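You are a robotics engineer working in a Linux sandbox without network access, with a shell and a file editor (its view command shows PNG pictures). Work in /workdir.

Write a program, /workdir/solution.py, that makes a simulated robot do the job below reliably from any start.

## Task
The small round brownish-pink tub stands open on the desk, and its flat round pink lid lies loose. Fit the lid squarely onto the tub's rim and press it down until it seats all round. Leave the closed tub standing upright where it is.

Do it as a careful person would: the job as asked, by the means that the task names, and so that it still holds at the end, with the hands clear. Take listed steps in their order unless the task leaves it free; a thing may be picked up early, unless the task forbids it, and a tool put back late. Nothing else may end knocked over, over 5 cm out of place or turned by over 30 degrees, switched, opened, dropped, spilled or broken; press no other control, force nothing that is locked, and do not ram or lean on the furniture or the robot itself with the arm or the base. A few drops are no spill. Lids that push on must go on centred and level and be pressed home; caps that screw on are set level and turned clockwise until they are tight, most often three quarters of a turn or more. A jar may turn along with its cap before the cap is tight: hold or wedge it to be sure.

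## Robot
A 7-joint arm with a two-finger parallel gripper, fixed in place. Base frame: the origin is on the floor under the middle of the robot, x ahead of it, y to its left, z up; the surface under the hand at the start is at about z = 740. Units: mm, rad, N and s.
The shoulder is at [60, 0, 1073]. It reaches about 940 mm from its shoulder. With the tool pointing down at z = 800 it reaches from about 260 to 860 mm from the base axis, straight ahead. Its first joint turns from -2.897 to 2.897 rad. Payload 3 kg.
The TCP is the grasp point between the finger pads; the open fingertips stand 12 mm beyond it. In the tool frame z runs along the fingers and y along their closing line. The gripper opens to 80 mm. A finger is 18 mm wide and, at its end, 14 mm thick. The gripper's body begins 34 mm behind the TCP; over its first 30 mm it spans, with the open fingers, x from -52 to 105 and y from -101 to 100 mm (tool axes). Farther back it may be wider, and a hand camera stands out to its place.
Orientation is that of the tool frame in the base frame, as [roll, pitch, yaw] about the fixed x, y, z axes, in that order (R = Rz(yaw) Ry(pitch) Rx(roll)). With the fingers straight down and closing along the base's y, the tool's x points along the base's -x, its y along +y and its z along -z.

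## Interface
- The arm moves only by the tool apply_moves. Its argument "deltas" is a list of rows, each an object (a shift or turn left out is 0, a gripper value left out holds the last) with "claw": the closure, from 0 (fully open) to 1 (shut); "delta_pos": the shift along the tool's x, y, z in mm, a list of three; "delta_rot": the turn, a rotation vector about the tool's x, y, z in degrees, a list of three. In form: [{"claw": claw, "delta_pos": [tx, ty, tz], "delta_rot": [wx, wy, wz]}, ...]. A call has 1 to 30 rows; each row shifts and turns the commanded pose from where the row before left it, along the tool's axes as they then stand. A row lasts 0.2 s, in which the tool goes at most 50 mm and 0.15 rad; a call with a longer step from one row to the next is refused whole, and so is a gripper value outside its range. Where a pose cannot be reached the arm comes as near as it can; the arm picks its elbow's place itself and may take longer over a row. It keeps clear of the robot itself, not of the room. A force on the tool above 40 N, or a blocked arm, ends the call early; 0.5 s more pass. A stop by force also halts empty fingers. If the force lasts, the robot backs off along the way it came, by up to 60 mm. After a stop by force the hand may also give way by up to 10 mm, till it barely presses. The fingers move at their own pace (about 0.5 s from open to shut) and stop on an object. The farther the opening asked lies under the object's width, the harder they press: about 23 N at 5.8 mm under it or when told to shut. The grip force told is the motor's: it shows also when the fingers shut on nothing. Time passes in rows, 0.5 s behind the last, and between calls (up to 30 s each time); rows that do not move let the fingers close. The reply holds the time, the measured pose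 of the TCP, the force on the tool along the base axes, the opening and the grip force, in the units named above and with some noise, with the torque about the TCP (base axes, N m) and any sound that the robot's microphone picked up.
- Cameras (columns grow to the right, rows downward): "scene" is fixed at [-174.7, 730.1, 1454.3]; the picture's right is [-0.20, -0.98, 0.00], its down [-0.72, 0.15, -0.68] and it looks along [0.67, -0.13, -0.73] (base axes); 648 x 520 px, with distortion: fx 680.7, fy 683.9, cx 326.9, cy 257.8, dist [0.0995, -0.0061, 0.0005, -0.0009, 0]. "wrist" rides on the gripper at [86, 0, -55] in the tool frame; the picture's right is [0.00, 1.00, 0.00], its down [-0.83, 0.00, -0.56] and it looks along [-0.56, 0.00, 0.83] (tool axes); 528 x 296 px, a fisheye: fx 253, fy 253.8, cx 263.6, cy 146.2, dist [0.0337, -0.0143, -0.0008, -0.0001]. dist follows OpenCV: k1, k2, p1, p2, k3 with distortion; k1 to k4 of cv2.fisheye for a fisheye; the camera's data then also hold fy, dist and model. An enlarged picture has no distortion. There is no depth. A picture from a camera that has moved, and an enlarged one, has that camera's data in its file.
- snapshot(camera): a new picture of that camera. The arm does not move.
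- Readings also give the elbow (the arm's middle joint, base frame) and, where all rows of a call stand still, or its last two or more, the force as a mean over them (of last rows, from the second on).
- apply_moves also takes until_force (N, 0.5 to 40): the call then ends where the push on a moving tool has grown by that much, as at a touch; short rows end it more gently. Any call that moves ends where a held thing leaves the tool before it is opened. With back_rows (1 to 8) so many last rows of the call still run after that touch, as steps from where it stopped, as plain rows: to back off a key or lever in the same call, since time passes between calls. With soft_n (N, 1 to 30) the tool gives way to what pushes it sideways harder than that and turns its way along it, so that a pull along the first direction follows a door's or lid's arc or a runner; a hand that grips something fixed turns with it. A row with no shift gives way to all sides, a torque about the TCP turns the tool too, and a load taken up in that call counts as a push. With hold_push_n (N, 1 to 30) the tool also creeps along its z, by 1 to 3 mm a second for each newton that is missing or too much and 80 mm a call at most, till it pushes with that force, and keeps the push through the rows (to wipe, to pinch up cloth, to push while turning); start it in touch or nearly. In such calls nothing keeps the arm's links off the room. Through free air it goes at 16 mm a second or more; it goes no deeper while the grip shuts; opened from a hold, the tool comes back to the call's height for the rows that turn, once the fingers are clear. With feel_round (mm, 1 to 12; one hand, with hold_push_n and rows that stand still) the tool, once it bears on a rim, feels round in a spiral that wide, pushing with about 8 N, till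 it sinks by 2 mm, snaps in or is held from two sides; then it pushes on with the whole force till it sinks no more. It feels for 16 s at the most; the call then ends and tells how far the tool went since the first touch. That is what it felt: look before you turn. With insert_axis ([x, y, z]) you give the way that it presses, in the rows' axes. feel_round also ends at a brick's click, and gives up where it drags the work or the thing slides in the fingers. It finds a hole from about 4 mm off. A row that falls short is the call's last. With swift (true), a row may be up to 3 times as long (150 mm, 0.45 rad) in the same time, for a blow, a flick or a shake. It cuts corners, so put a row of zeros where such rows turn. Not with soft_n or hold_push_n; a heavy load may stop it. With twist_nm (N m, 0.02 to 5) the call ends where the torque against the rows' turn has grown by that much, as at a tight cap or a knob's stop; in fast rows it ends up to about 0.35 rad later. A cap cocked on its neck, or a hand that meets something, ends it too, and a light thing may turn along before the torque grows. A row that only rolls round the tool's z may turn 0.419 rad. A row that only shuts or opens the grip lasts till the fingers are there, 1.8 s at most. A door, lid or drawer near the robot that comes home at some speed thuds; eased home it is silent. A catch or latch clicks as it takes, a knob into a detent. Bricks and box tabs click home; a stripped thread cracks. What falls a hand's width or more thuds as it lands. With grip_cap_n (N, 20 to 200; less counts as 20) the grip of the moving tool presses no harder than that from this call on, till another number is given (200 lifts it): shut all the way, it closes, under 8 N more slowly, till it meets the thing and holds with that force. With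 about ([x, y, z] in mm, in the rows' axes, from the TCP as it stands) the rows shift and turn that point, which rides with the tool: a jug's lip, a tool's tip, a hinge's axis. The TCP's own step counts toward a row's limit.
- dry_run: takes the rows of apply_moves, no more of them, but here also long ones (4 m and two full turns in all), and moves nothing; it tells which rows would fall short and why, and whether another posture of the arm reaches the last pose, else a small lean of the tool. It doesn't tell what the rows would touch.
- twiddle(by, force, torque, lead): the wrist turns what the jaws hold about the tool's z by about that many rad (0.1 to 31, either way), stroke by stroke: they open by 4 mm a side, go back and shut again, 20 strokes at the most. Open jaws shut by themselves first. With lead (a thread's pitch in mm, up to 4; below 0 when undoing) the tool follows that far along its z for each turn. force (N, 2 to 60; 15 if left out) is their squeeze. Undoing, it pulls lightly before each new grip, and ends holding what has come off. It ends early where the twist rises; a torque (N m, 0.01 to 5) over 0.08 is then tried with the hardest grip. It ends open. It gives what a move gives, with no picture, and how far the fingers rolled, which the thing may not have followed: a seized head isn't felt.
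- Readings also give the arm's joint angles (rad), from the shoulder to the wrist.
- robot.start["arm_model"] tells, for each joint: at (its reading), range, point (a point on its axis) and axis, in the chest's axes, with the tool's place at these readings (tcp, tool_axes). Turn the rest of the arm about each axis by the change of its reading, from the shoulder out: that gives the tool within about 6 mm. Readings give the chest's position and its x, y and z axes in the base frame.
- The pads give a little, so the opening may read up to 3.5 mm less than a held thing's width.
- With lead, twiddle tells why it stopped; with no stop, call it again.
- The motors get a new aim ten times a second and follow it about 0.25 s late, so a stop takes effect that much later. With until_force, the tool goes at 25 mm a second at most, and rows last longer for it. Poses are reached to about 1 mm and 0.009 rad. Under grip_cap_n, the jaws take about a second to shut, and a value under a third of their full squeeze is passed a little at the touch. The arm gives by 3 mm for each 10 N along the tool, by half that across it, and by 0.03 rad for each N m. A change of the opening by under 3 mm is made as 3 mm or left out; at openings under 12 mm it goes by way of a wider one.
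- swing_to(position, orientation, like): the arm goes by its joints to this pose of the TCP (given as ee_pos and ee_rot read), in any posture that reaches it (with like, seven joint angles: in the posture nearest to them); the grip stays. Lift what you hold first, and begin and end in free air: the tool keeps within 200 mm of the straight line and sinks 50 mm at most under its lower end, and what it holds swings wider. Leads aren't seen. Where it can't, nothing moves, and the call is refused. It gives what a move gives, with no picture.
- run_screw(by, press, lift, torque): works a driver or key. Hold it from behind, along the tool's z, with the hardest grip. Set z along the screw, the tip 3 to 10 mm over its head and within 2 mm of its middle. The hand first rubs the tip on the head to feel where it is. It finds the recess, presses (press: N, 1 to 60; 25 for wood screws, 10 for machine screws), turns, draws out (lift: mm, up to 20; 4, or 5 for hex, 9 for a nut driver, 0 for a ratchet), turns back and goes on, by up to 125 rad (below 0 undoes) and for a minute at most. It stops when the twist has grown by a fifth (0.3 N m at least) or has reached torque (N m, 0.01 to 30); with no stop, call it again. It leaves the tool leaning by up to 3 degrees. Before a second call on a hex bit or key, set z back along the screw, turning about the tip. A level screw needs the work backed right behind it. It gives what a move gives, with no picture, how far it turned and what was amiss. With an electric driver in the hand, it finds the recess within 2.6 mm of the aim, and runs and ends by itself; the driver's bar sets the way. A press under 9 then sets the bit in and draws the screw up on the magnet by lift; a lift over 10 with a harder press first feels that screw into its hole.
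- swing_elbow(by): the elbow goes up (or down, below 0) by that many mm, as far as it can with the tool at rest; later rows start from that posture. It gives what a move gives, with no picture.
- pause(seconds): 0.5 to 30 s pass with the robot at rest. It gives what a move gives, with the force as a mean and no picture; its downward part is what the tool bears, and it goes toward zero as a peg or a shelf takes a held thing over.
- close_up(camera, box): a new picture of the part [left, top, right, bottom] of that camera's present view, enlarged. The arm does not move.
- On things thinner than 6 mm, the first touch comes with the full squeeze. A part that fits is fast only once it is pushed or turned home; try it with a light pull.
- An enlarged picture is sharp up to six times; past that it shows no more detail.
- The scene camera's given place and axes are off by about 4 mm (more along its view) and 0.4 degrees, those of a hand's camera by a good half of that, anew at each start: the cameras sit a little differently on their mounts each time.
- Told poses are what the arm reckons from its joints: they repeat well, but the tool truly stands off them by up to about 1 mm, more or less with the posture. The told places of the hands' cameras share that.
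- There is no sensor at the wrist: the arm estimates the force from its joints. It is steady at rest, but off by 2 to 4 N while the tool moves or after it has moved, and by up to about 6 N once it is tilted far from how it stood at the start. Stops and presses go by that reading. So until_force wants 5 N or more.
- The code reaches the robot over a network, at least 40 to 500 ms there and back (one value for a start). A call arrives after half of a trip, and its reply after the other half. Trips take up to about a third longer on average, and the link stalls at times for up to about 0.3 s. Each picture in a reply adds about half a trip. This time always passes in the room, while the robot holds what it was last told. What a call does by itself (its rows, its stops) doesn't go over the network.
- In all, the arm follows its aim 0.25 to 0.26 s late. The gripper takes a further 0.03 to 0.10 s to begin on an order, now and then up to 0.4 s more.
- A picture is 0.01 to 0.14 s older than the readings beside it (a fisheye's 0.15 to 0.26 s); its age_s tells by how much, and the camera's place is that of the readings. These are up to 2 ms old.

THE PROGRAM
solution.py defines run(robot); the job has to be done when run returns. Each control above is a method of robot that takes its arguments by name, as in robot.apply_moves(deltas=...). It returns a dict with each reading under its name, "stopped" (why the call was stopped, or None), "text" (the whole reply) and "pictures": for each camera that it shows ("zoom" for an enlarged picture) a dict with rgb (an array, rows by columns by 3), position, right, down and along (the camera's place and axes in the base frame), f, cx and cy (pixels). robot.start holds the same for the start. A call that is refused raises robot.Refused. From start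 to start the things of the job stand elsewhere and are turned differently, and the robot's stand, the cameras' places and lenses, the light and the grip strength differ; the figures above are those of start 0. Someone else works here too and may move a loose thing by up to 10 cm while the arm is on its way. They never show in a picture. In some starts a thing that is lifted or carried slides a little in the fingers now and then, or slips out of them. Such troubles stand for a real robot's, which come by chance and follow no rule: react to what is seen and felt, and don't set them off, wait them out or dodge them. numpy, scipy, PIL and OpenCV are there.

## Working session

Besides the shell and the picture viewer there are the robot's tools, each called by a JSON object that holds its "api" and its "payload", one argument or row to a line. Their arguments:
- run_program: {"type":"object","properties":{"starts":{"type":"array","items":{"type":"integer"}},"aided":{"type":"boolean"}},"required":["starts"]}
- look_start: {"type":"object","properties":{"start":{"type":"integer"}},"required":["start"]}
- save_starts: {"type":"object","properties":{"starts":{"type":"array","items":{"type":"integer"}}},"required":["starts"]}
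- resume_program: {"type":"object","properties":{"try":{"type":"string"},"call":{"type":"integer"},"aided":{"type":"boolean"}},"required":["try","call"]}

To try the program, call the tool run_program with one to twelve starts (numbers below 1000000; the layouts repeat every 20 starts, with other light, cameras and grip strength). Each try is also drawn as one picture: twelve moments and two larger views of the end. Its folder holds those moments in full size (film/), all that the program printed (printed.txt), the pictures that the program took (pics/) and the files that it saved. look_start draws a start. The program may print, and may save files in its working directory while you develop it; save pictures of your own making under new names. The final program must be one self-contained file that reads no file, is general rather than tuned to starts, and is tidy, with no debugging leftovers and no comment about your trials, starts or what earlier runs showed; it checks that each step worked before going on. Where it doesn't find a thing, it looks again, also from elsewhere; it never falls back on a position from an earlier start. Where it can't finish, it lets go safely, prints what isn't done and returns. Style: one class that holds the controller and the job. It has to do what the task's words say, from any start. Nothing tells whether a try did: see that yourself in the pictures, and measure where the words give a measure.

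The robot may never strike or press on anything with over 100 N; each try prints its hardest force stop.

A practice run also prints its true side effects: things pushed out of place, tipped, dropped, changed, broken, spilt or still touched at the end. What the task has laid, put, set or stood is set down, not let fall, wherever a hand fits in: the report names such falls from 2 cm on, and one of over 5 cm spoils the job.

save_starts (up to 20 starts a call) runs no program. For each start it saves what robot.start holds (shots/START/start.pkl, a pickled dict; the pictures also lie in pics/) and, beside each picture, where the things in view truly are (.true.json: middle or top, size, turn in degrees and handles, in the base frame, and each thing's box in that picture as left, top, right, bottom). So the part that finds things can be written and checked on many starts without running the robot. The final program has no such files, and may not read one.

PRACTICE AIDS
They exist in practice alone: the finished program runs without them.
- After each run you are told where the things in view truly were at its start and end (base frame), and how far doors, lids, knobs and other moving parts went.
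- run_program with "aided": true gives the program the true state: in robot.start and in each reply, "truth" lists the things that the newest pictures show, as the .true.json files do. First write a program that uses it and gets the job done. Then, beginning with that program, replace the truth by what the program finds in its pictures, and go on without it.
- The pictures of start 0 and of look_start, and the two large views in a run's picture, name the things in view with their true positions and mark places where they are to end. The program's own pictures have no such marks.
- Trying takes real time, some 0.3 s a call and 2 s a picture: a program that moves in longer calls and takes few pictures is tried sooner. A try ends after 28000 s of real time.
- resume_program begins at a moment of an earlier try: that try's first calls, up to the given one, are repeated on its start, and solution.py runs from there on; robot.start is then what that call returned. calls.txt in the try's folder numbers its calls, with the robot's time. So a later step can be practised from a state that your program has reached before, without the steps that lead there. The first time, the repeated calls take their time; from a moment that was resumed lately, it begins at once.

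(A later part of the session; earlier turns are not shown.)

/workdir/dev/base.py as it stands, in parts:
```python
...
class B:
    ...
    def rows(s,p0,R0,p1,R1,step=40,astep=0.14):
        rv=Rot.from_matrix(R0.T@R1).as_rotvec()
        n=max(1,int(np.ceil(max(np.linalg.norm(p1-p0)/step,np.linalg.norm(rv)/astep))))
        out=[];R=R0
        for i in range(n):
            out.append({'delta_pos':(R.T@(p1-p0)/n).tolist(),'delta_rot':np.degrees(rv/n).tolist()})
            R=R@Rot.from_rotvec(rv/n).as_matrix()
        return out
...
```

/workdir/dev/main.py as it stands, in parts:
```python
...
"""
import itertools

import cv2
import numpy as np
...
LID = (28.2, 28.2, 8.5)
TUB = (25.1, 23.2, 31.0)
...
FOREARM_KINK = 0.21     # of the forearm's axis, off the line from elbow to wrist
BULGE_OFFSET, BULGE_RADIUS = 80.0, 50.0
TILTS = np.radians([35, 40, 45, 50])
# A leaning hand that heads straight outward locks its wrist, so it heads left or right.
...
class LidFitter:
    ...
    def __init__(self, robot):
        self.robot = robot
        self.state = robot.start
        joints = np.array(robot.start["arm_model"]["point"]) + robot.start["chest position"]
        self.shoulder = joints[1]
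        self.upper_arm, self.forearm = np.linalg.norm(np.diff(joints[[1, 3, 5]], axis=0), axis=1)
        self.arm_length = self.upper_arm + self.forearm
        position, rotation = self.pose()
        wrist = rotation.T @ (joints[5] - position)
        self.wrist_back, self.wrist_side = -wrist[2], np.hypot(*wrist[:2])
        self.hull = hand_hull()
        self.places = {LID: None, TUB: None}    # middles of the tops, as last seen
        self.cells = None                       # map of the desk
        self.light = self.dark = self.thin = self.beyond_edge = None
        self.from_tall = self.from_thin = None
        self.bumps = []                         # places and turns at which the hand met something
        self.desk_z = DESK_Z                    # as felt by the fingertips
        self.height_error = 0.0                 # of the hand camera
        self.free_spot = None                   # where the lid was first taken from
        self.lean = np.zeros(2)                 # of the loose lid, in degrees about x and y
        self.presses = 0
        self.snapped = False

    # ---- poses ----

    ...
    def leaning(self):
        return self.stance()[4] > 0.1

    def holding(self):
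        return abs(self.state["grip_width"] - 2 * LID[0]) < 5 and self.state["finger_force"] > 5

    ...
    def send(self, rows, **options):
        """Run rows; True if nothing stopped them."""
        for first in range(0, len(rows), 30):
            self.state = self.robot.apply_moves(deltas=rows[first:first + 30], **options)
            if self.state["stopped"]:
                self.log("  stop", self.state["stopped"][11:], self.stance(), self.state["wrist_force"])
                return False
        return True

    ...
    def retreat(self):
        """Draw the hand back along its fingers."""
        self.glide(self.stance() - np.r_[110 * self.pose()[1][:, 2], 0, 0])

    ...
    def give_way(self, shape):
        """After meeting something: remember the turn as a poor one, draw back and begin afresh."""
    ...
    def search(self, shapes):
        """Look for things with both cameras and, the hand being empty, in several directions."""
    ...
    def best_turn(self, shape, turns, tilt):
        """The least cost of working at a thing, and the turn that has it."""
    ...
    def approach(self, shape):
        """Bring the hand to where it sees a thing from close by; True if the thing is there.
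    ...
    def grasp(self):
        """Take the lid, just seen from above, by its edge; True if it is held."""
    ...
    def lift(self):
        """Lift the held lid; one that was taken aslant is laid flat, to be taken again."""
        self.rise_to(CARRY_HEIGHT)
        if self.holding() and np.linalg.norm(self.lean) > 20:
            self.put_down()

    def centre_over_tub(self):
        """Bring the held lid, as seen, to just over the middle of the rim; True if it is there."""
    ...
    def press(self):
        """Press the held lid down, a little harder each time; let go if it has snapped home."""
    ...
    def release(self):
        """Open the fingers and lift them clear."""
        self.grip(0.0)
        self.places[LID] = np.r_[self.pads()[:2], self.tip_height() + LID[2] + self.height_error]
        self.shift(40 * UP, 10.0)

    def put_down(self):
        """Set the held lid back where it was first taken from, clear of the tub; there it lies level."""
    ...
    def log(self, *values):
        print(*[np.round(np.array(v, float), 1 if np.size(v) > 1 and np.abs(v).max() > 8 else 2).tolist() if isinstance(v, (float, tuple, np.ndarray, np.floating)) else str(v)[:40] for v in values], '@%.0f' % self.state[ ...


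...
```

```bash
cd /workdir; sed -n 330,761p dev/main.py
```

```text
                return False
        return True

    def grip(self, closure):
        self.send([{"claw": closure}])

    def shift(self, vector, step=30.0, **options):
        """Shift the commanded pose along the base axes; True if nothing stopped it."""
        count = int(np.linalg.norm(vector) / step) + 1
        row = {"delta_pos": (self.pose()[1].T @ vector / count).tolist()}
        return self.send([row] * count, **options)

    def move(self, goal, step=30.0, **options):
        """Go straight to a stance, never turning through the locked wrist; True if it got there."""
        begin, rotation = self.stance(), self.pose()[1]
        change = goal - begin
        length = np.linalg.norm(change[:3])
        angle = np.hypot(abs(change[3]) + length / 400, change[4])
        count = int(max(length / step, angle / 0.12)) + 1
        rows = []
        for part in np.arange(1, count + 1) / count:
            following = self.rotation_of(begin + part * change)
            turn = Rotation.from_matrix(rotation.T @ following).as_rotvec(degrees=True)
            rows.append({"delta_pos": (rotation.T @ change[:3] / count).tolist(), "delta_rot": turn.tolist()})
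            rotation = following
        return self.send(rows + [{}], **options) and np.linalg.norm(self.pose()[0] - goal[:3]) < 3

    def glide(self, goal):
        """Move to a stance; where the way is narrow, slowly and stopping at a touch."""
        if self.room_along(self.stance(), goal) > 20:
            return self.move(goal, 22.0)
        return self.move(goal, 4.0, until_force=9)

    def travel(self, goal):
        """Go to a working stance by the roomiest of a few ways; True if it got there."""
        rolls = abs(goal[3] - self.stance()[3]) > np.pi / 2 or not self.leaning()
        if rolls and not self.roll_at_lookout(goal[3]):
            return False
        begin = self.stance()
        middle = (begin + goal) / 2
        if rolls:
            middle[3:] = goal[3:]
        heading = self.azimuth(middle) + np.radians([180, 120, 240])
        steps = [np.r_[size * np.cos(h), size * np.sin(h), 0, 0, 0] for size in (0, 40, 80) for h in heading]
        via = max((middle + step for step in steps), key=lambda way: min(
            self.room_along(begin, way), self.room_along(way, goal), 30) - 0.03 * np.linalg.norm(way - middle))
        self.log("travel", via - middle, self.room_along(begin, via), self.room_along(via, goal))
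        if not rolls and np.allclose(via, middle):
            return self.glide(goal)
        return self.glide(via) and self.glide(goal)

    def roll_at_lookout(self, turn, tilt=0.0):
        """Large turns are made upright, high up and well short of the lid and the tub."""
        known = [place[:2] - self.shoulder[:2] for place in self.places.values() if place is not None]
        spot = self.pose()[0][:2]
        if known:
            out = np.mean(known, axis=0)
            radius = np.clip(min(np.linalg.norm(known, axis=1)) - 170, 420, 540)
            spot = self.shoulder[:2] + radius * out / np.linalg.norm(out)
        limits = np.radians([75, 320])
        if self.leaning():
            self.retreat()
            self.glide(np.r_[spot, LOOKOUT_Z, np.clip(self.stance()[3], *limits), 0.0])
        return self.move(np.r_[spot, LOOKOUT_Z, np.clip(turn, *limits), tilt])

    def retreat(self):
        """Draw the hand back along its fingers."""
        self.glide(self.stance() - np.r_[110 * self.pose()[1][:, 2], 0, 0])

    def rise_to(self, height):
        """Lift the fingertips to a height over the desk, unless they are higher."""
        rise = self.desk_z + height - self.tip_height()
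        if rise > 1:
            self.shift(rise * UP, 10.0)

    def give_way(self, shape):
        """After meeting something: remember the turn as a poor one, draw back and begin afresh."""
        self.log("bump", shape == LID)
        self.bumps.append((self.places[shape][:2], self.stance()[3]))
        self.rise_to(CARRY_HEIGHT)
        back = self.shoulder[:2] - self.pose()[0][:2]
        self.shift(np.r_[30 * back / np.linalg.norm(back), 0], 5.0, until_force=9)
        if self.holding():
            self.put_down()

    # ---- seeing ----

    def picture(self, camera):
        pic = self.robot.snapshot(camera=camera)["pictures"][camera]
        if camera == "wrist" and self.cells is not None:
            self.add_to_map(pic)
        return pic

    def add_to_map(self, pic):
        """A picture from low down is read rightly only if it shows mostly desk."""
        seen, light, dark, thin = read_desk(pic, self.cells)
        if pic["position"][2] < DESK_Z + 250 and self.light[seen].sum() < 0.6 * seen.sum():
            return
        self.light |= light
        self.dark |= dark & self.beyond_edge
        self.thin[seen] = thin[seen]
        self.from_tall = signed_distance(large_patches(self.dark & ~self.light, 4000))
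        self.from_thin = signed_distance(self.thin)

    def enlarge(self, camera, pic, shape, place):
        """An enlarged picture of a thing with some desk around it, or None if it is out of view."""
        rows, columns = pic["rgb"].shape[:2]
        middle = project(pic, place)
        half = (shape[0] + 24) / pixel_size(pic, place)
        box = np.clip(np.r_[middle - half, middle + half], 0, [columns, rows] * 2).astype(int)
        if min(box[2:] - box[:2]) < 0.8 * half:
            return None
        return self.robot.close_up(camera=camera, box=box.tolist())["pictures"]["zoom"]

    def spot(self, camera, shapes, half=140):
        """Look for things round their last places, or else anywhere; returns those not found."""
        pic = self.picture(camera)
        middle = pic["position"] + pic["along"] * (DESK_Z - pic["position"][2]) / pic["along"][2]
        areas = {shape: (middle, 550) if place is None else (place, half) for shape, place in self.places.items()}
        return [shape for shape in shapes if not self.identify(camera, pic, shape, *areas[shape])]

    def likely_places(self, pic, shape, around, half):
        """Places within reach that show a thing's outline and colour; a lid once moved may be on the tub."""
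        tops = [DESK_Z + shape[2]]
        if shape == LID and self.free_spot is not None:
            tops.insert(0 if self.snapped else 1, DESK_Z + SEAT_HEIGHT + LID[2])
        for top in tops:
            found = candidates(pic, shape, np.r_[around[:2], top], half)
            yield from [place for place in found if has_colour(pic, shape, place)
                        and np.linalg.norm(place - self.shoulder) < self.arm_length + 350][:3]

    def measure(self, zoom, shape, guess):
        """Best fit of a thing in an enlarged picture; a lid that touches the tub may lean."""
        near = np.linalg.norm(guess - zoom["position"]) < 230
        fits = [fit_outline(zoom, RIM if near and shape == TUB else shape, guess, 3 if near else 2)]
        if shape == LID and self.free_spot is not None and fits[0][0] < 0.8:
            x, y = (self.places[TUB] - guess)[:2]
            if np.hypot(x, y) < 70:
                axis = np.array([y, -x]) / (np.hypot(x, y) + 1e-6)
                fits += [fit_outline(zoom, LID, guess, 5 if near else 2, angle * axis) for angle in (35, -15)]
        return max(fits, key=lambda fit: fit[0])

    def identify(self, camera, pic, shape, around, half):
        """Check likely places in a picture one by one; True if the thing was found and noted."""
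        best = 0.5
        for guess in self.likely_places(pic, shape, around, half):
            zoom = self.enlarge(camera, pic, shape, guess)
            if zoom is None:
                continue
            share, place, lean = self.measure(zoom, shape, guess)
            self.log("spot", camera, shape == LID, place, share, lean, tint(zoom, shape, place))
            if share > best and abs(place[2] - guess[2]) < 20 and has_colour(zoom, shape, place):
                best, self.places[shape] = share, place
                if shape == LID:
                    self.lean = lean
            if best > 0.7:
                break
        return best > 0.5

    def search(self, shapes):
        """Look for things with both cameras and, the hand being empty, in several directions."""
        missing = self.spot("scene", shapes, 300)
        if missing and self.holding():
            self.put_down()
        for turn in np.radians([180, 125, 235]):
            if missing:
                self.roll_at_lookout(turn, np.radians(-15))
                missing = self.spot("wrist", missing, 300)
            if missing:
                missing = self.spot("scene", missing, 300)
        if missing:
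            raise RuntimeError(f"the {'lid' if LID in missing else 'tub'} is nowhere to be seen")

    def held_lid(self):
        """Middle of the held lid's top as the hand camera sees it, or None."""
        pic = self.picture("wrist")
        guess = self.pads() + (3.0 + self.height_error) * UP
        zoom = self.enlarge("wrist", pic, LID, guess)
        fits = [fit_outline(zoom, LID, start, 3) for start in [guess] + candidates(zoom, LID, guess, 20)[:1]]
        share, place, _ = max(fits, key=lambda fit: fit[0])
        self.log("held", place, place - guess, share)
        return place if share > 0.55 and abs(place[2] - guess[2]) < 8 else None

    def map_desk(self):
        """Start the map of what stands round the lid and the tub; nearer the robot the floor shows."""
        self.cells = grid((self.places[LID] + self.places[TUB]) / 2, MAP_HALF, MAP_STEP)
        nearest = min(np.linalg.norm((place - self.shoulder)[:2]) for place in self.places.values())
        self.beyond_edge = np.linalg.norm(self.cells - self.shoulder[:2], axis=2) > nearest - 60
        self.light, self.dark, self.thin = np.zeros((3,) + self.cells.shape[:2], bool)
        self.picture("wrist")
        self.roll_at_lookout(np.pi, np.radians(-18))
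        self.picture("wrist")

    # ---- planning ----

    def on_map(self, layer, points):
        index = np.round((points[:, :2] - self.cells[0, 0]) / MAP_STEP).astype(int)
        column, row = np.clip(index, 0, len(layer) - 1).T
        return layer[row, column]

    def wrist_bulge(self, stance):
        """Middle of the housing that stands out beside the wrist, with the elbow up."""
        fingers = self.rotation_of(stance)[:, 2]
        wrist = behind = stance[:3] - self.wrist_back * fingers
        for _ in range(3):
            span = np.linalg.norm(wrist - self.shoulder)
            bend = np.arccos(min(1.0, (span ** 2 + self.forearm ** 2 - self.upper_arm ** 2) / (2 * span * self.forearm)))
            pitch = np.arcsin((wrist - self.shoulder)[2] / span) - bend - FOREARM_KINK
            hinge = np.cross(tool_rotation(self.azimuth(wrist), pitch)[:, 0], fingers)
            hinge /= np.linalg.norm(hinge)
            wrist = behind + self.wrist_side * np.cross(hinge, fingers)
        return wrist + BULGE_OFFSET * hinge

    def room(self, stance):
        """Clearance of the hand and wrist from tall things, and from the tub and things lying flat."""
        points = stance[:3] + self.hull @ self.rotation_of(stance).T
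        height = points[:, 2] - self.desk_z
        from_tub = np.linalg.norm(points[:, :2] - self.places[TUB][:2], axis=1) - TUB[0]
        low = np.minimum(np.maximum(self.on_map(self.from_thin, points), height - 15),
                         np.maximum(from_tub, height - TUB[2]))
        bulge = self.on_map(self.from_tall, self.wrist_bulge(stance)[None])[0] - BULGE_RADIUS
        return min(self.on_map(self.from_tall, points).min(), bulge), low.min()

    def room_along(self, begin, end):
        return min(self.room(begin + part * (end - begin))[0] for part in np.linspace(0.1, 1, 10))

    def spare_reach(self, stance):
        fingers = self.rotation_of(stance)[:, 2]
        wrist = stance[:3] - self.wrist_back * fingers - self.shoulder
        along = wrist @ fingers
        return self.arm_length - np.hypot(np.sqrt(wrist @ wrist - along ** 2) - self.wrist_side, along)

    def best_turn(self, shape, turns, tilt):
        """The least cost of working at a thing, and the turn that has it."""
        place = self.places[shape]
        tip_z = self.lid_bottom() if shape == LID else self.desk_z + SEAT_HEIGHT
        options = []
        for turn in turns:
            stance = self.stance_at(place, tip_z, turn, tilt)
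            tall, low = self.room(stance)
            if shape == TUB:
                tall = min(tall, self.room(self.stance_at(place, tip_z, turn, tilt, STAND_OFF))[0])
            spare = max(self.spare_reach(stance), -40)
            cost = (100 * np.exp(-tall / 15) + 100 * np.exp(-spare / 2) + 10 * np.exp(-spare / 20)
                    + 30 * np.exp(-max(low, -4) / 4) + 4 * abs(min(turn, 2 * np.pi - turn) - np.pi / 4))
            if shape == LID:
                cost += 0.05 * (self.lean @ ahead(self.rotation_of(stance))[:2]) ** 2
            for spot, poor_turn in self.bumps:
                if np.linalg.norm(spot - place[:2]) < 20:
                    cost += (40 + cost) * np.exp(-((turn - poor_turn) / 0.2) ** 2)
            options.append((cost, turn, tall, low, spare))
        return min(options)

    def plan_pick(self):
        """Turn and tilt at the lid; it stays level only if the same tilt serves at the tub.

        Other things being equal the hand heads from the lid toward the tub, over open desk.
        """
        way = (self.places[TUB] - self.places[LID])[:2]
        azimuth = self.azimuth(self.places[TUB])
        leftward = way @ [-np.sin(azimuth), np.cos(azimuth)]
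        options = []
        for (turns, side), tilt in itertools.product(((LEFT, 1), (RIGHT, -1)), TILTS):
            pick, fit = (self.best_turn(shape, turns, tilt) for shape in (LID, TUB))
            cost = pick[0] + fit[0] + 0.06 * (np.degrees(tilt) - 39) ** 2 - 0.06 * side * leftward
            if self.free_spot is not None and (self.stance()[3] < np.pi) != (side > 0):
                cost += 30
            options.append((cost, pick[1], tilt, pick, fit))
        b = min(options); self.log("plan", np.degrees([b[1], b[2], b[4][1]]), b[3][2:], b[4][2:], (min(options[:4])[0], min(options[4:])[0]))
        return min(options)[1:3]

    def plan_carry(self, shape):
        """Turn and tilt for the held lid at a thing's place: the hand keeps its side and its tilt."""
        turn, tilt = self.stance()[3:]
        self.log("planfit", self.best_turn(shape, LEFT if turn < np.pi else RIGHT, tilt))
        return self.best_turn(shape, LEFT if turn < np.pi else RIGHT, tilt)[1], tilt

    def lid_bottom(self):
        """Height of the loose lid's lower edge: on the desk, or wherever it is seen if well above."""
        bottom = self.places[LID][2] - self.height_error - LID[2]
        return bottom if bottom > self.desk_z + 10 else self.desk_z

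    # ---- the job ----

    def approach(self, shape):
        """Bring the hand to where it sees a thing from close by; True if the thing is there.

        Otherwise the thing's place is brought up to date for the next attempt.
        """
        aim, lean = self.places[shape], self.lean
        if shape == LID:
            goal = self.stance_at(aim, self.lid_bottom() + HOVER, *self.plan_pick())
        else:
            goal = self.stance_at(aim, self.desk_z + CARRY_HEIGHT, *self.plan_carry(TUB), STAND_OFF)
        if not self.travel(goal):
            if shape == LID or self.holding():
                self.give_way(shape)
            return False
        if self.spot("wrist", [shape]):
            self.search([shape])
            return False
        return np.linalg.norm(self.places[shape][:2] - aim[:2]) < 18 and np.linalg.norm(self.lean - lean) < 20

    def grasp(self):
        """Take the lid, just seen from above, by its edge; True if it is held."""
        lid, bottom = self.places[LID], self.lid_bottom()
        turn, tilt = self.stance()[3:]
        self.snapped = self.snapped and bottom > self.desk_z
        arrived = (self.glide(self.stance_at(lid, bottom + 36, turn, tilt))
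                   and self.move(self.stance_at(lid, bottom + 5, turn, tilt), 4.0, until_force=7))
        if arrived and bottom == self.desk_z:
            self.shift(-14 * UP, 1.0, until_force=6)
            arrived = self.tip_height() < DESK_Z + 4
            if arrived:
                self.desk_z = self.tip_height()
                if self.free_spot is None:
                    self.free_spot, self.height_error = lid[:2], lid[2] - LID[2] - self.desk_z
                self.shift(0.8 * UP)
        elif arrived:
            arrived = self.shift(-4.5 * UP, 1.0, until_force=6)
        if not arrived:
            self.give_way(LID)
            return False
        self.grip(1.0)
        self.log("grip", self.state["grip_width"], self.state["finger_force"], self.tip_height())
        if not self.holding():
            self.grip(0.0)
            self.rise_to(CARRY_HEIGHT)
        return self.holding()

    def lift(self):
        """Lift the held lid; one that was taken aslant is laid flat, to be taken again."""
        self.rise_to(CARRY_HEIGHT)
        if self.holding() and np.linalg.norm(self.lean) > 20:
            self.put_down()

    def centre_over_tub(self):
        """Bring the held lid, as seen, to just over the middle of the rim; True if it is there."""
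        tub = self.places[TUB]
        arrived = self.glide(self.stance_at(tub, self.desk_z + CARRY_HEIGHT, *self.stance()[3:]))
        if arrived and self.holding():
            lid = self.held_lid()
            if lid is None:
                self.put_down()
                return False
            way = tub + (LID[2] + 2) * UP - lid
            goal = self.pose()[0] + way
            arrived = (self.shift(way * LEVEL, 3.0, until_force=9) and self.shift(way * UP, 3.0, until_force=9)
                       and self.shift((goal - self.pose()[0]) * LEVEL))
            self.log("over", self.pose()[0] - goal, self.state["wrist_force"])
        if self.holding() and not arrived:
            self.give_way(TUB)
        return arrived and self.holding()

    def press(self):
        """Press the held lid down, a little harder each time; let go if it has snapped home."""
        self.shift(-29.5 * UP, 1.0, until_force=min(17 + 2 * self.presses, 25))
        self.presses += 1
        self.snapped = self.snapped or "snap" in self.state["text"]
        self.log("press", self.snapped, self.tip_height() - self.desk_z)
        if self.snapped:
            self.release()
        else:
            self.rise_to(CARRY_HEIGHT)

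    def release(self):
        """Open the fingers and lift them clear."""
        self.grip(0.0)
        self.places[LID] = np.r_[self.pads()[:2], self.tip_height() + LID[2] + self.height_error]
        self.shift(40 * UP, 10.0)

    def put_down(self):
        """Set the held lid back where it was first taken from, clear of the tub; there it lies level."""
        tub = self.places[TUB][:2]
        away = self.free_spot - tub
        spot = tub + away * max(1.0, 75 / np.linalg.norm(away))
        self.places[LID], self.lean = np.r_[spot, self.desk_z + LID[2]], np.zeros(2)
        self.rise_to(CARRY_HEIGHT + 4)
        self.travel(self.stance_at(spot, self.tip_height(), *self.plan_carry(LID)))
        self.shift(-(CARRY_HEIGHT + 10) * UP, 2.0, until_force=6)
        self.release()

    def is_closed(self):
        """The lid has snapped home and is seen level, at its seated height on the tub."""
        if not self.snapped or self.spot("wrist", [LID]):
            return False
        proud = self.places[LID][2] - self.places[TUB][2] - (SEAT_HEIGHT + LID[2] - TUB[2])
        self.log("closed?", proud, self.places[LID] - self.places[TUB])
        return abs(proud) < 4 and np.linalg.norm(self.lean) < 5

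    def close_tub(self):
        """Work until the tub is closed; each round acts on what is held and seen at that time."""
        self.search([LID, TUB])
        self.map_desk()
        for _ in range(30):
            if self.holding():
                if self.approach(TUB) and self.holding() and self.centre_over_tub():
                    self.press()
            elif self.state["grip_width"] < 75:
                self.places[LID] = np.r_[self.pads()[:2], self.desk_z + LID[2]]
                self.log("lost", self.pads())
                self.rise_to(CARRY_HEIGHT)
                self.grip(0.0)
            elif self.is_closed():
                return True
            elif self.approach(LID):
                if self.is_closed():
                    return True
                if self.grasp():
                    if self.snapped:    # lifting the lid would lift the tub with it
                        self.press()
                    else:
                        self.lift()
        return False

    def run(self):
        try:
            trouble = None if self.close_tub() else "the lid would not seat"
        except (RuntimeError, self.robot.Refused) as error:
            trouble = str(error)
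        if self.holding():
            self.put_down()
        if self.leaning():
            self.retreat()
        print(f"The tub is not closed: {trouble}." if trouble else "The lid is seated on the tub.")

    def log(self, *values):
        print(*[np.round(np.array(v, float), 1 if np.size(v) > 1 and np.abs(v).max() > 8 else 2).tolist() if isinstance(v, (float, tuple, np.ndarray, np.floating)) else str(v)[:40] for v in values], '@%.0f' % self.state['clock'], file=open('log.txt', 'a'))


def run(robot):
    LidFitter(robot).run()
```

```bash
cd /workdir; cat dev/lg.sh; bash dev/lg.sh 018 | cut -c1-200 | head -90; ls runs | tail -20
```

```text
for d in /workdir/runs/$1_start*; do echo "== ${d##*/}"; grep -v "^spot scene" $d/log.txt | sed 's/: the force on the tool changed by as much.\{0,3\}//; s/  */ /g; s/\[ /[/g; s/ \]/]/g' | cut -c1-120 | grep -E "${2:-.}"; done
== 018_start119
BELIEF [260.3, 698.7, 748.5] [319.7, 785.3, 771.0] @8
plan [45.0, 45.0, 47.5] [46.7, 12.6, 135.2] [55.8, 14.9, 43.2] [14.1, 653.4] @8
travel [0.0, 0.0, 0.0, 0.0, 0.0] 98.57 46.75 @13
spot wrist True [292.1, 608.7, 748.5] 1.0 [0.0, 0.0] [-0.16, 0.11, -0.12] @27
plan [25.0, 40.0, 52.5] [123.8, 10.8, 217.4] [55.2, 14.9, 32.2] [7.5, 556.3] @27
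travel [0.0, 0.0, 0.0, 0.0, 0.0] 165.68 123.8 @31
spot wrist True [288.1, 610.8, 749.2] 1.0 [0.0, 0.0] [-0.27, 0.14, -0.08] @37
 stop row 9: the force on the tool changed by [288.0, 609.0, 755.1, 0.4, 0.7] [0.8, 0.0, 0.7] @43
grip 57.4 29.1 740.62 @45
planfit [5.9, 1.0, 57.9, 14.9, 28.5] @47
travel [0.0, 0.0, 0.0, 0.0, 0.0] 97.37 98.27 @47
planfit [2.7, 0.4, 118.4, 12.6, 217.1] @50
travel [0.0, 0.0, 0.0, 0.0, 0.0] 98.57 98.28 @50
 stop row 26: the force on the tool changed by [288.3, 611.3, 758.5, 0.4, 0.7] [-0.9, -0.4, 0.7] @59
spot wrist False [326.5, 716.0, 771.0] 1.0 [0.0, 0.0] [-0.53, 0.29, -0.07] @70
plan [32.5, 40.0, 45.0] [116.0, 15.0, 212.0] [83.6, 14.9, 103.4] [32.8, 44.9] @70
travel [0.0, 0.0, 0.0, 0.0, 0.0] 175.86 115.98 @75
spot wrist True [286.4, 615.4, 749.2] 1.0 [0.0, 0.0] [-0.25, 0.14, -0.08] @80
 stop row 10: the force on the tool changed by [286.8, 614.2, 754.9, 0.6, 0.7] [-1.1, -0.6, 1.3] @86
grip 57.4 29.3 741.23 @89
planfit [1.2, 0.8, 83.6, 14.9, 103.5] @90
travel [0.0, 0.0, 0.0, 0.0, 0.0] 112.11 118.15 @90
spot wrist False [321.9, 716.3, 771.3] 1.0 [0.0, 0.0] [-0.83, 0.31, -0.04] @92
held [320.0, 716.5, 791.7] [-2.15, -0.07, -1.29] 0.96 @94
over [0.45, -0.36, 0.5] [-0.2, 1.8, 1.5] @97
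 stop row 18: the force on the tool changed by [325.7, 716.1, 781.9, 0.8, 0.7] [1.0, -3.0, 2.7] @101
press True 27.0 @101
spot wrist True [322.9, 716.4, 774.6] 1.0 [0.0, 0.0] [-0.29, 0.13, -0.08] @104
closed? 0.81 [0.95, 0.13, 3.31] @104
== 018_start123
spot wrist True [635.7, 227.8, 748.5] 1.0 [0.0, 0.0] [-0.06, 0.11, -0.13] @7
BELIEF [696.7, 155.1, 748.5] [727.4, 268.0, 771.0] @11
plan [42.5, 50.0, 45.0] [200.0, -1.2, 206.7] [92.4, 14.9, 152.5] [43.4, 54.3] @11
travel [0.0, 0.0, 0.0, 0.0, 0.0] 173.46 200.04 @16
spot wrist True [637.8, 226.7, 749.2] 0.79 [0.0, 0.0] [-0.08, 0.11, -0.07] @22
plan [30.0, 40.0, 45.0] [121.4, 15.7, 243.2] [88.4, 14.9, 146.2] [2.4, 31.2] @22
travel [0.0, 0.0, 0.0, 0.0, 0.0] 160.5 121.43 @22
spot wrist True [638.2, 226.1, 749.4] 1.0 [0.0, 0.0] [-0.28, 0.13, -0.08] @25
 stop row 12: the force on the tool changed by [637.2, 225.0, 755.0, 0.5, 0.7] [0.4, -1.1, 1.2] @33
grip 56.7 39.3 740.92 @36
planfit [1.0, 0.8, 88.4, 14.9, 146.2] @37
travel [0.0, 0.0, 0.0, 0.0, 0.0] 120.86 127.48 @37
planfit [24.6, 1.0, 23.7, 10.0, 62.5] @39
travel [0.0, 0.0, 0.0, 0.0, 0.0] 98.86 73.76 @39
spot wrist False [760.2, 353.3, 772.1] 1.0 [0.0, 0.0] [-0.73, 0.29, -0.01] @43
held [763.3, 354.1, 792.1] [2.9, 0.31, -0.96] 0.94 @46
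over [0.6, 0.06, -0.27] [1.4, -0.4, 0.7] @50
 stop row 20: the force on the tool changed by [758.2, 352.0, 781.5, 1.0, 0.7] [1.6, -1.3, 2.0] @55
press True 26.5 @55
spot wrist True [761.8, 355.2, 774.7] 1.0 [0.0, 0.0] [-0.12, 0.11, -0.11] @58
closed? 0.07 [1.55, 1.94, 2.57] @58
013_start116
013_start118
014_start118
015_start100
015_start104
015_start105
015_start106
015_start107
015_start136
015_start138
016_start104
017_start108
017_start109
017_start110
017_start111
017_start112
017_start114
017_start124
018_start119
018_start123
```

```bash
cd /workdir; grep -rIh -i "heard" runs | cut -c1-400 | sort | uniq -c | sort -rn | head -8; echo ---; grep -h "^press" runs/01[3-8]*/log.txt | awk '{print $2,$3}' | sort | tr '\n' ';'; echo; ls runs/017_start108; head -12 runs/017_start108/calls.txt | cut -c1-200; cat runs/017_start108/printed.txt
```

```text
     14         if not s.quiet or heard or s.r['stopped']: print('go',np.round(p1,1),'err',np.round(p-p1,1),'F',s.r['wrist_force'],'T',s.r['torque'],'w',s.r['grip_width'],(s.r['stopped'] or '')[:50],heard)
     14         heard=[l for l in s.r['text'].split('\n') if 'heard' in l]
      1 go [356.8 722.1 764. ] err [ 1.1  0.6 17.5] F [-1.1, -0.8, -0.8] T [0.24, -0.13, -0.22] w 57.4 stopped in row 14: the force on the tool changed b ['heard: snap']
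      1 go [355.8 724.7 776. ] err [1.5 0.  5.3] F [-1.0, -1.9, 8.7] T [0.31, -0.1, -0.22] w 57.4  ['heard: snap']
      1     ['mean force: [-2.72, -2.1, 14.96]', 'heard: snap']
      1     ['heard: snap', "stopped in row 14: the force on the tool changed by as much as was asked; the commanded pose now lies on the row's line, as far along as the tool got"]
      1         snapped='heard' in b.r['text']
      1             if 'heard' in b.r['text'] or b.r['wrist_force'][2]>16: break
---
False 27.4;True 25.11;True 25.3;True 25.5;True 25.5;True 25.7;True 25.9;True 25.9;True 26.0;True 26.02;True 26.2;True 26.29;True 26.3;True 26.31;True 26.4;True 26.5;True 26.59;True 26.8;True 27.0;True 27.5;True 28.6;True 29.4;True 30.41;
calls.txt
film
film.png
log.txt
pics
printed.txt
solution.py
1 0.3 s snapshot
2 2.4 s close_up
3 6.8 s apply_moves
4 7.2 s snapshot
5 8.7 s close_up
6 9.3 s snapshot
7 10.8 s apply_moves
8 11.2 s snapshot
9 16.0 s apply_moves
10 19.3 s apply_moves
11 21.6 s apply_moves
12 22.0 s snapshot
The lid is seated on the tub.
```

```bash
cd /workdir; cp dev/main.py dev/main_v3d.py; cat > dev/finalize.py <<'EOF'
import re
s = open('/workdir/dev/main_v3d.py').read()
def rep(a, b):
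    global s
    assert s.count(a) == 1, (s.count(a), a)
    s = s.replace(a, b)
# logging out
s = s[:s.index("    def log(self, *values):")].rstrip() + "\n\n\n" + s[s.index("def run(robot):"):]
s = "".join(l for l in s.splitlines(True) if "self.log(" not in l)
rep("import itertools\n", "import itertools\nimport re\n")
rep("options.append((cost, turn, tall, low, spare))", "options.append((cost, turn))")
rep("options.append((cost, pick[1], tilt, pick, fit))", "options.append((cost, pick_turn, tilt))")
rep("pick, fit = (self.best_turn(shape, turns, tilt) for shape in (LID, TUB))",
    "(pick_cost, pick_turn), (fit_cost, _) = (self.best_turn(shape, turns, tilt) for shape in (LID, TUB))")
rep("cost = pick[0] + fit[0] + ", "cost = pick_cost + fit_cost + ")
rep("return min(options)[1:3]", "return min(options)[1:]")
# the snap is listened for in every move
rep('''        """Run rows; True if nothing stopped them."""
        for first in range(0, len(rows), 30):
            self.state = self.robot.apply_moves(deltas=rows[first:first + 30], **options)
''', '''        """Run rows, listening for the lid's snap; True if nothing stopped them."""
        for first in range(0, len(rows), 30):
            self.state = self.robot.apply_moves(deltas=rows[first:first + 30], **options)
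            if re.search("heard:.*snap", self.state["text"]):
                self.snapped = True
''')
rep('''        self.snapped = self.snapped or "snap" in self.state["text"]\n''', "")
rep("        if self.holding() and not arrived:\n            self.give_way(TUB)",
    "        if self.holding() and not (arrived or self.snapped):\n            self.give_way(TUB)")
rep("                if self.approach(TUB) and self.holding() and self.centre_over_tub():",
    "                if self.snapped or (self.approach(TUB) and self.holding() and self.centre_over_tub()):")
rep('''                if self.grasp():
                    if self.snapped:    # lifting the lid would lift the tub with it
                        self.press()
                    else:
                        self.lift()
''', '''                if self.grasp() and not self.snapped:   # a lid that has snapped on would lift the tub
                    self.lift()
''')
rep('''    def run(self):
''', '''    def stand_clear(self):
        """Let go of the lid where it cannot fall, and draw the hand back."""
        if self.holding() and self.snapped:
            self.release()
        elif self.holding():
            self.put_down()
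        if self.leaning():
            self.retreat()

    def run(self):
''')
rep('''        if self.holding():
            self.put_down()
        if self.leaning():
            self.retreat()
        print(''', '''        self.stand_clear()
        print(''')
rep('''            bend = np.arccos(min(1.0, (span ** 2 + self.forearm ** 2 - self.upper_arm ** 2) / (2 * span * self.forearm)))
            pitch = np.arcsin((wrist - self.shoulder)[2] / span) - bend - FOREARM_KINK
''', '''            cosine = (span ** 2 + self.forearm ** 2 - self.upper_arm ** 2) / (2 * span * self.forearm)
            pitch = np.arcsin((wrist - self.shoulder)[2] / span) - np.arccos(min(1.0, cosine)) - FOREARM_KINK
''')
rep('''        self.snapped = False

''', '''        self.snapped = False                    # the lid has been heard to snap onto the rim

''')
rep("        self.presses = 0\n", "        self.presses = 0                        # so far\n")
rep('''BULGE_OFFSET, BULGE_RADIUS = 80.0, 50.0\n''', '''BULGE_OFFSET, BULGE_RADIUS = 80.0, 50.0     # of the housing beside the wrist\n''')
open('/workdir/solution.py', 'w').write(s)
EOF
python3 dev/finalize.py && python3 -m py_compile solution.py && python3 -m pyflakes solution.py; awk 'length>120{print FILENAME": "FNR": "length}' solution.py; grep -n "log(" solution.py; wc -l solution.py; sed -n '/def press/,$p' solution.py
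```

```text
113:    r, g, b = np.log(rgb + 3.0).transpose(2, 0, 1)
114:    return np.dstack([np.log(rgb.mean(2) + 3.0), r - g, g - b])
751 solution.py
    def press(self):
        """Press the held lid down, a little harder each time; let go if it has snapped home."""
        self.shift(-29.5 * UP, 1.0, until_force=min(17 + 2 * self.presses, 25))
        self.presses += 1
        if self.snapped:
            self.release()
        else:
            self.rise_to(CARRY_HEIGHT)

    def release(self):
        """Open the fingers and lift them clear."""
        self.grip(0.0)
        self.places[LID] = np.r_[self.pads()[:2], self.tip_height() + LID[2] + self.height_error]
        self.shift(40 * UP, 10.0)

    def put_down(self):
        """Set the held lid back where it was first taken from, clear of the tub; there it lies level."""
        tub = self.places[TUB][:2]
        away = self.free_spot - tub
        spot = tub + away * max(1.0, 75 / np.linalg.norm(away))
        self.places[LID], self.lean = np.r_[spot, self.desk_z + LID[2]], np.zeros(2)
        self.rise_to(CARRY_HEIGHT + 4)
        self.travel(self.stance_at(spot, self.tip_height(), *self.plan_carry(LID)))
        self.shift(-(CARRY_HEIGHT + 10) * UP, 2.0, until_force=6)
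        self.release()

    def is_closed(self):
        """The lid has snapped home and is seen level, at its seated height on the tub."""
        if not self.snapped or self.spot("wrist", [LID]):
            return False
        proud = self.places[LID][2] - self.places[TUB][2] - (SEAT_HEIGHT + LID[2] - TUB[2])
        return abs(proud) < 4 and np.linalg.norm(self.lean) < 5

    def close_tub(self):
        """Work until the tub is closed; each round acts on what is held and seen at that time."""
        self.search([LID, TUB])
        self.map_desk()
        for _ in range(30):
            if self.holding():
                if self.snapped or (self.approach(TUB) and self.holding() and self.centre_over_tub()):
                    self.press()
            elif self.state["grip_width"] < 75:
                self.places[LID] = np.r_[self.pads()[:2], self.desk_z + LID[2]]
                self.rise_to(CARRY_HEIGHT)
                self.grip(0.0)
            elif self.is_closed():
                return True
            elif self.approach(LID):
                if self.is_closed():
                    return True
                if self.grasp() and not self.snapped:   # a lid that has snapped on would lift the tub
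                    self.lift()
        return False

    def stand_clear(self):
        """Let go of the lid where it cannot fall, and draw the hand back."""
        if self.holding() and self.snapped:
            self.release()
        elif self.holding():
            self.put_down()
        if self.leaning():
            self.retreat()

    def run(self):
        try:
            trouble = None if self.close_tub() else "the lid would not seat"
        except (RuntimeError, self.robot.Refused) as error:
            trouble = str(error)
        self.stand_clear()
        print(f"The tub is not closed: {trouble}." if trouble else "The lid is seated on the tub.")


def run(robot):
    LidFitter(robot).run()
python3.13: No module named pyflakes
```

{"api": "run_program", "payload": {
  "starts": [215]
}}

```text
start 215: the program ran to its end; ended at 44 s after 32 calls; force stops 0; side effects: none; picture: runs/019_start215/film.png
truly, at the start (base frame, mm): small tub middle [361.0, 779.0, 756.0], turned 119.0 degrees; glass side door middle [22.0, 816.0, 1027.0], turned to -0.0 degrees (shut 0.0, open 110.0); lid middle [290.0, 660.0, 745.0], turned 0.0 degrees; middle front fan rotor middle [192.0, 873.0, 988.0], turned to -0.0 degrees (shut 0.0, open 360.0); wireless mouse middle [21.0, 725.0, 761.0], turned -1.0 degrees; right mouse button middle [35.0, 751.0, 766.0], slid to -0.0 (shut 0.0, open 1.0); bottom front fan rotor middle [192.0, 872.0, 869.0], turned to -0.0 degrees (shut 0.0, open 360.0); scroll wheel middle [21.0, 756.0, 767.0], turned to -0.0 degrees (shut 0.0, open 360.0); left mouse button middle [7.0, 752.0, 766.0], slid to -0.0 (shut 0.0, open 1.0); wire nippers middle [396.0, 644.0, 746.0], turned 0.0 degrees; wire nippers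 handle middle [417.0, 632.0, 746.0], turned to -0.0 degrees (shut 0.0, open 32.0); case screw middle [386.0, 719.0, 743.0], turned 0.0 degrees; work mat middle [-25.0, 764.0, 741.0], turned 0.0 degrees; computer tower middle [40.0, 917.0, 969.0], turned -8.0 degrees
truly, at the end (base frame, mm): small tub middle [362.0, 780.0, 756.0], turned 119.0 degrees; lid middle [362.0, 780.0, 770.0], turned -13.0 degrees; case screw middle [386.0, 719.0, 743.0], turned 0.0 degrees; wire nippers middle [396.0, 644.0, 746.0], turned 0.0 degrees; wire nippers handle middle [417.0, 632.0, 746.0], turned to -0.0 degrees (shut 0.0, open 32.0); small pliers middle [446.0, 849.0, 747.0], turned 0.0 degrees; small pliers handle middle [479.0, 841.0, 754.0], turned to 0.0 degrees (shut 0.0, open 32.0); combination pliers middle [499.0, 844.0, 746.0], turned 0.0 degrees; combination pliers handle middle [521.0, 821.0, 746.0], turned to 0.0 degrees (shut 0.0, open 32.0); bottom front fan rotor middle [192.0, 872.0, 869.0], turned to -0.0 degrees (shut 0.0, open 360.0); long screwdriver middle [549.0, 852.0, 753.0], turned -175.0 degrees; middle front fan rotor middle [192.0, 873.0, 988.0], turned to -0.0 degrees (shut 0.0, open 360.0); long-handled pliers handle middle [460.0, 902.0, 745.0], turned to 0.0 degrees (shut 0.0, open 32.0); front panel lead middle [404.0, 1007.0, 943.0]; long-handled pliers middle [455.0, 950.0, 745.0], turned 0.0 degrees; front panel plug middle [404.0, 1007.0, 820.0], turned -7.0 degrees
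truly, parts that move: glass side door turns from 0 (shut) to 110 (open) degrees: -0 at the start, -0 to -0 on the way, -0 at the end; middle front fan rotor turns from 0 (shut) to 360 (open) degrees: -0 at the start, -0 to -0 on the way, -0 at the end; right mouse button slides from 0 (shut) to 1 (open) mm: -0 at the start, -0 to -0 on the way, -0 at the end; bottom front fan rotor turns from 0 (shut) to 360 (open) degrees: -0 at the start, -0 to -0 on the way, -0 at the end; scroll wheel turns from 0 (shut) to 360 (open) degrees: -0 at the start, -0 to -0 on the way, -0 at the end; left mouse button slides from 0 (shut) to 1 (open) mm: -0 at the start, -0 to -0 on the way, -0 at the end; wire nippers handle turns from 0 (shut) to 32 (open) degrees: -0 at the start, -0 to -0 on the way, -0 at the end; small pliers handle turns from 0 (shut) to 32 (open) degrees: 0 at the start, 0 to 0 on the way, 0 at the end
The lid is seated on the tub.
```

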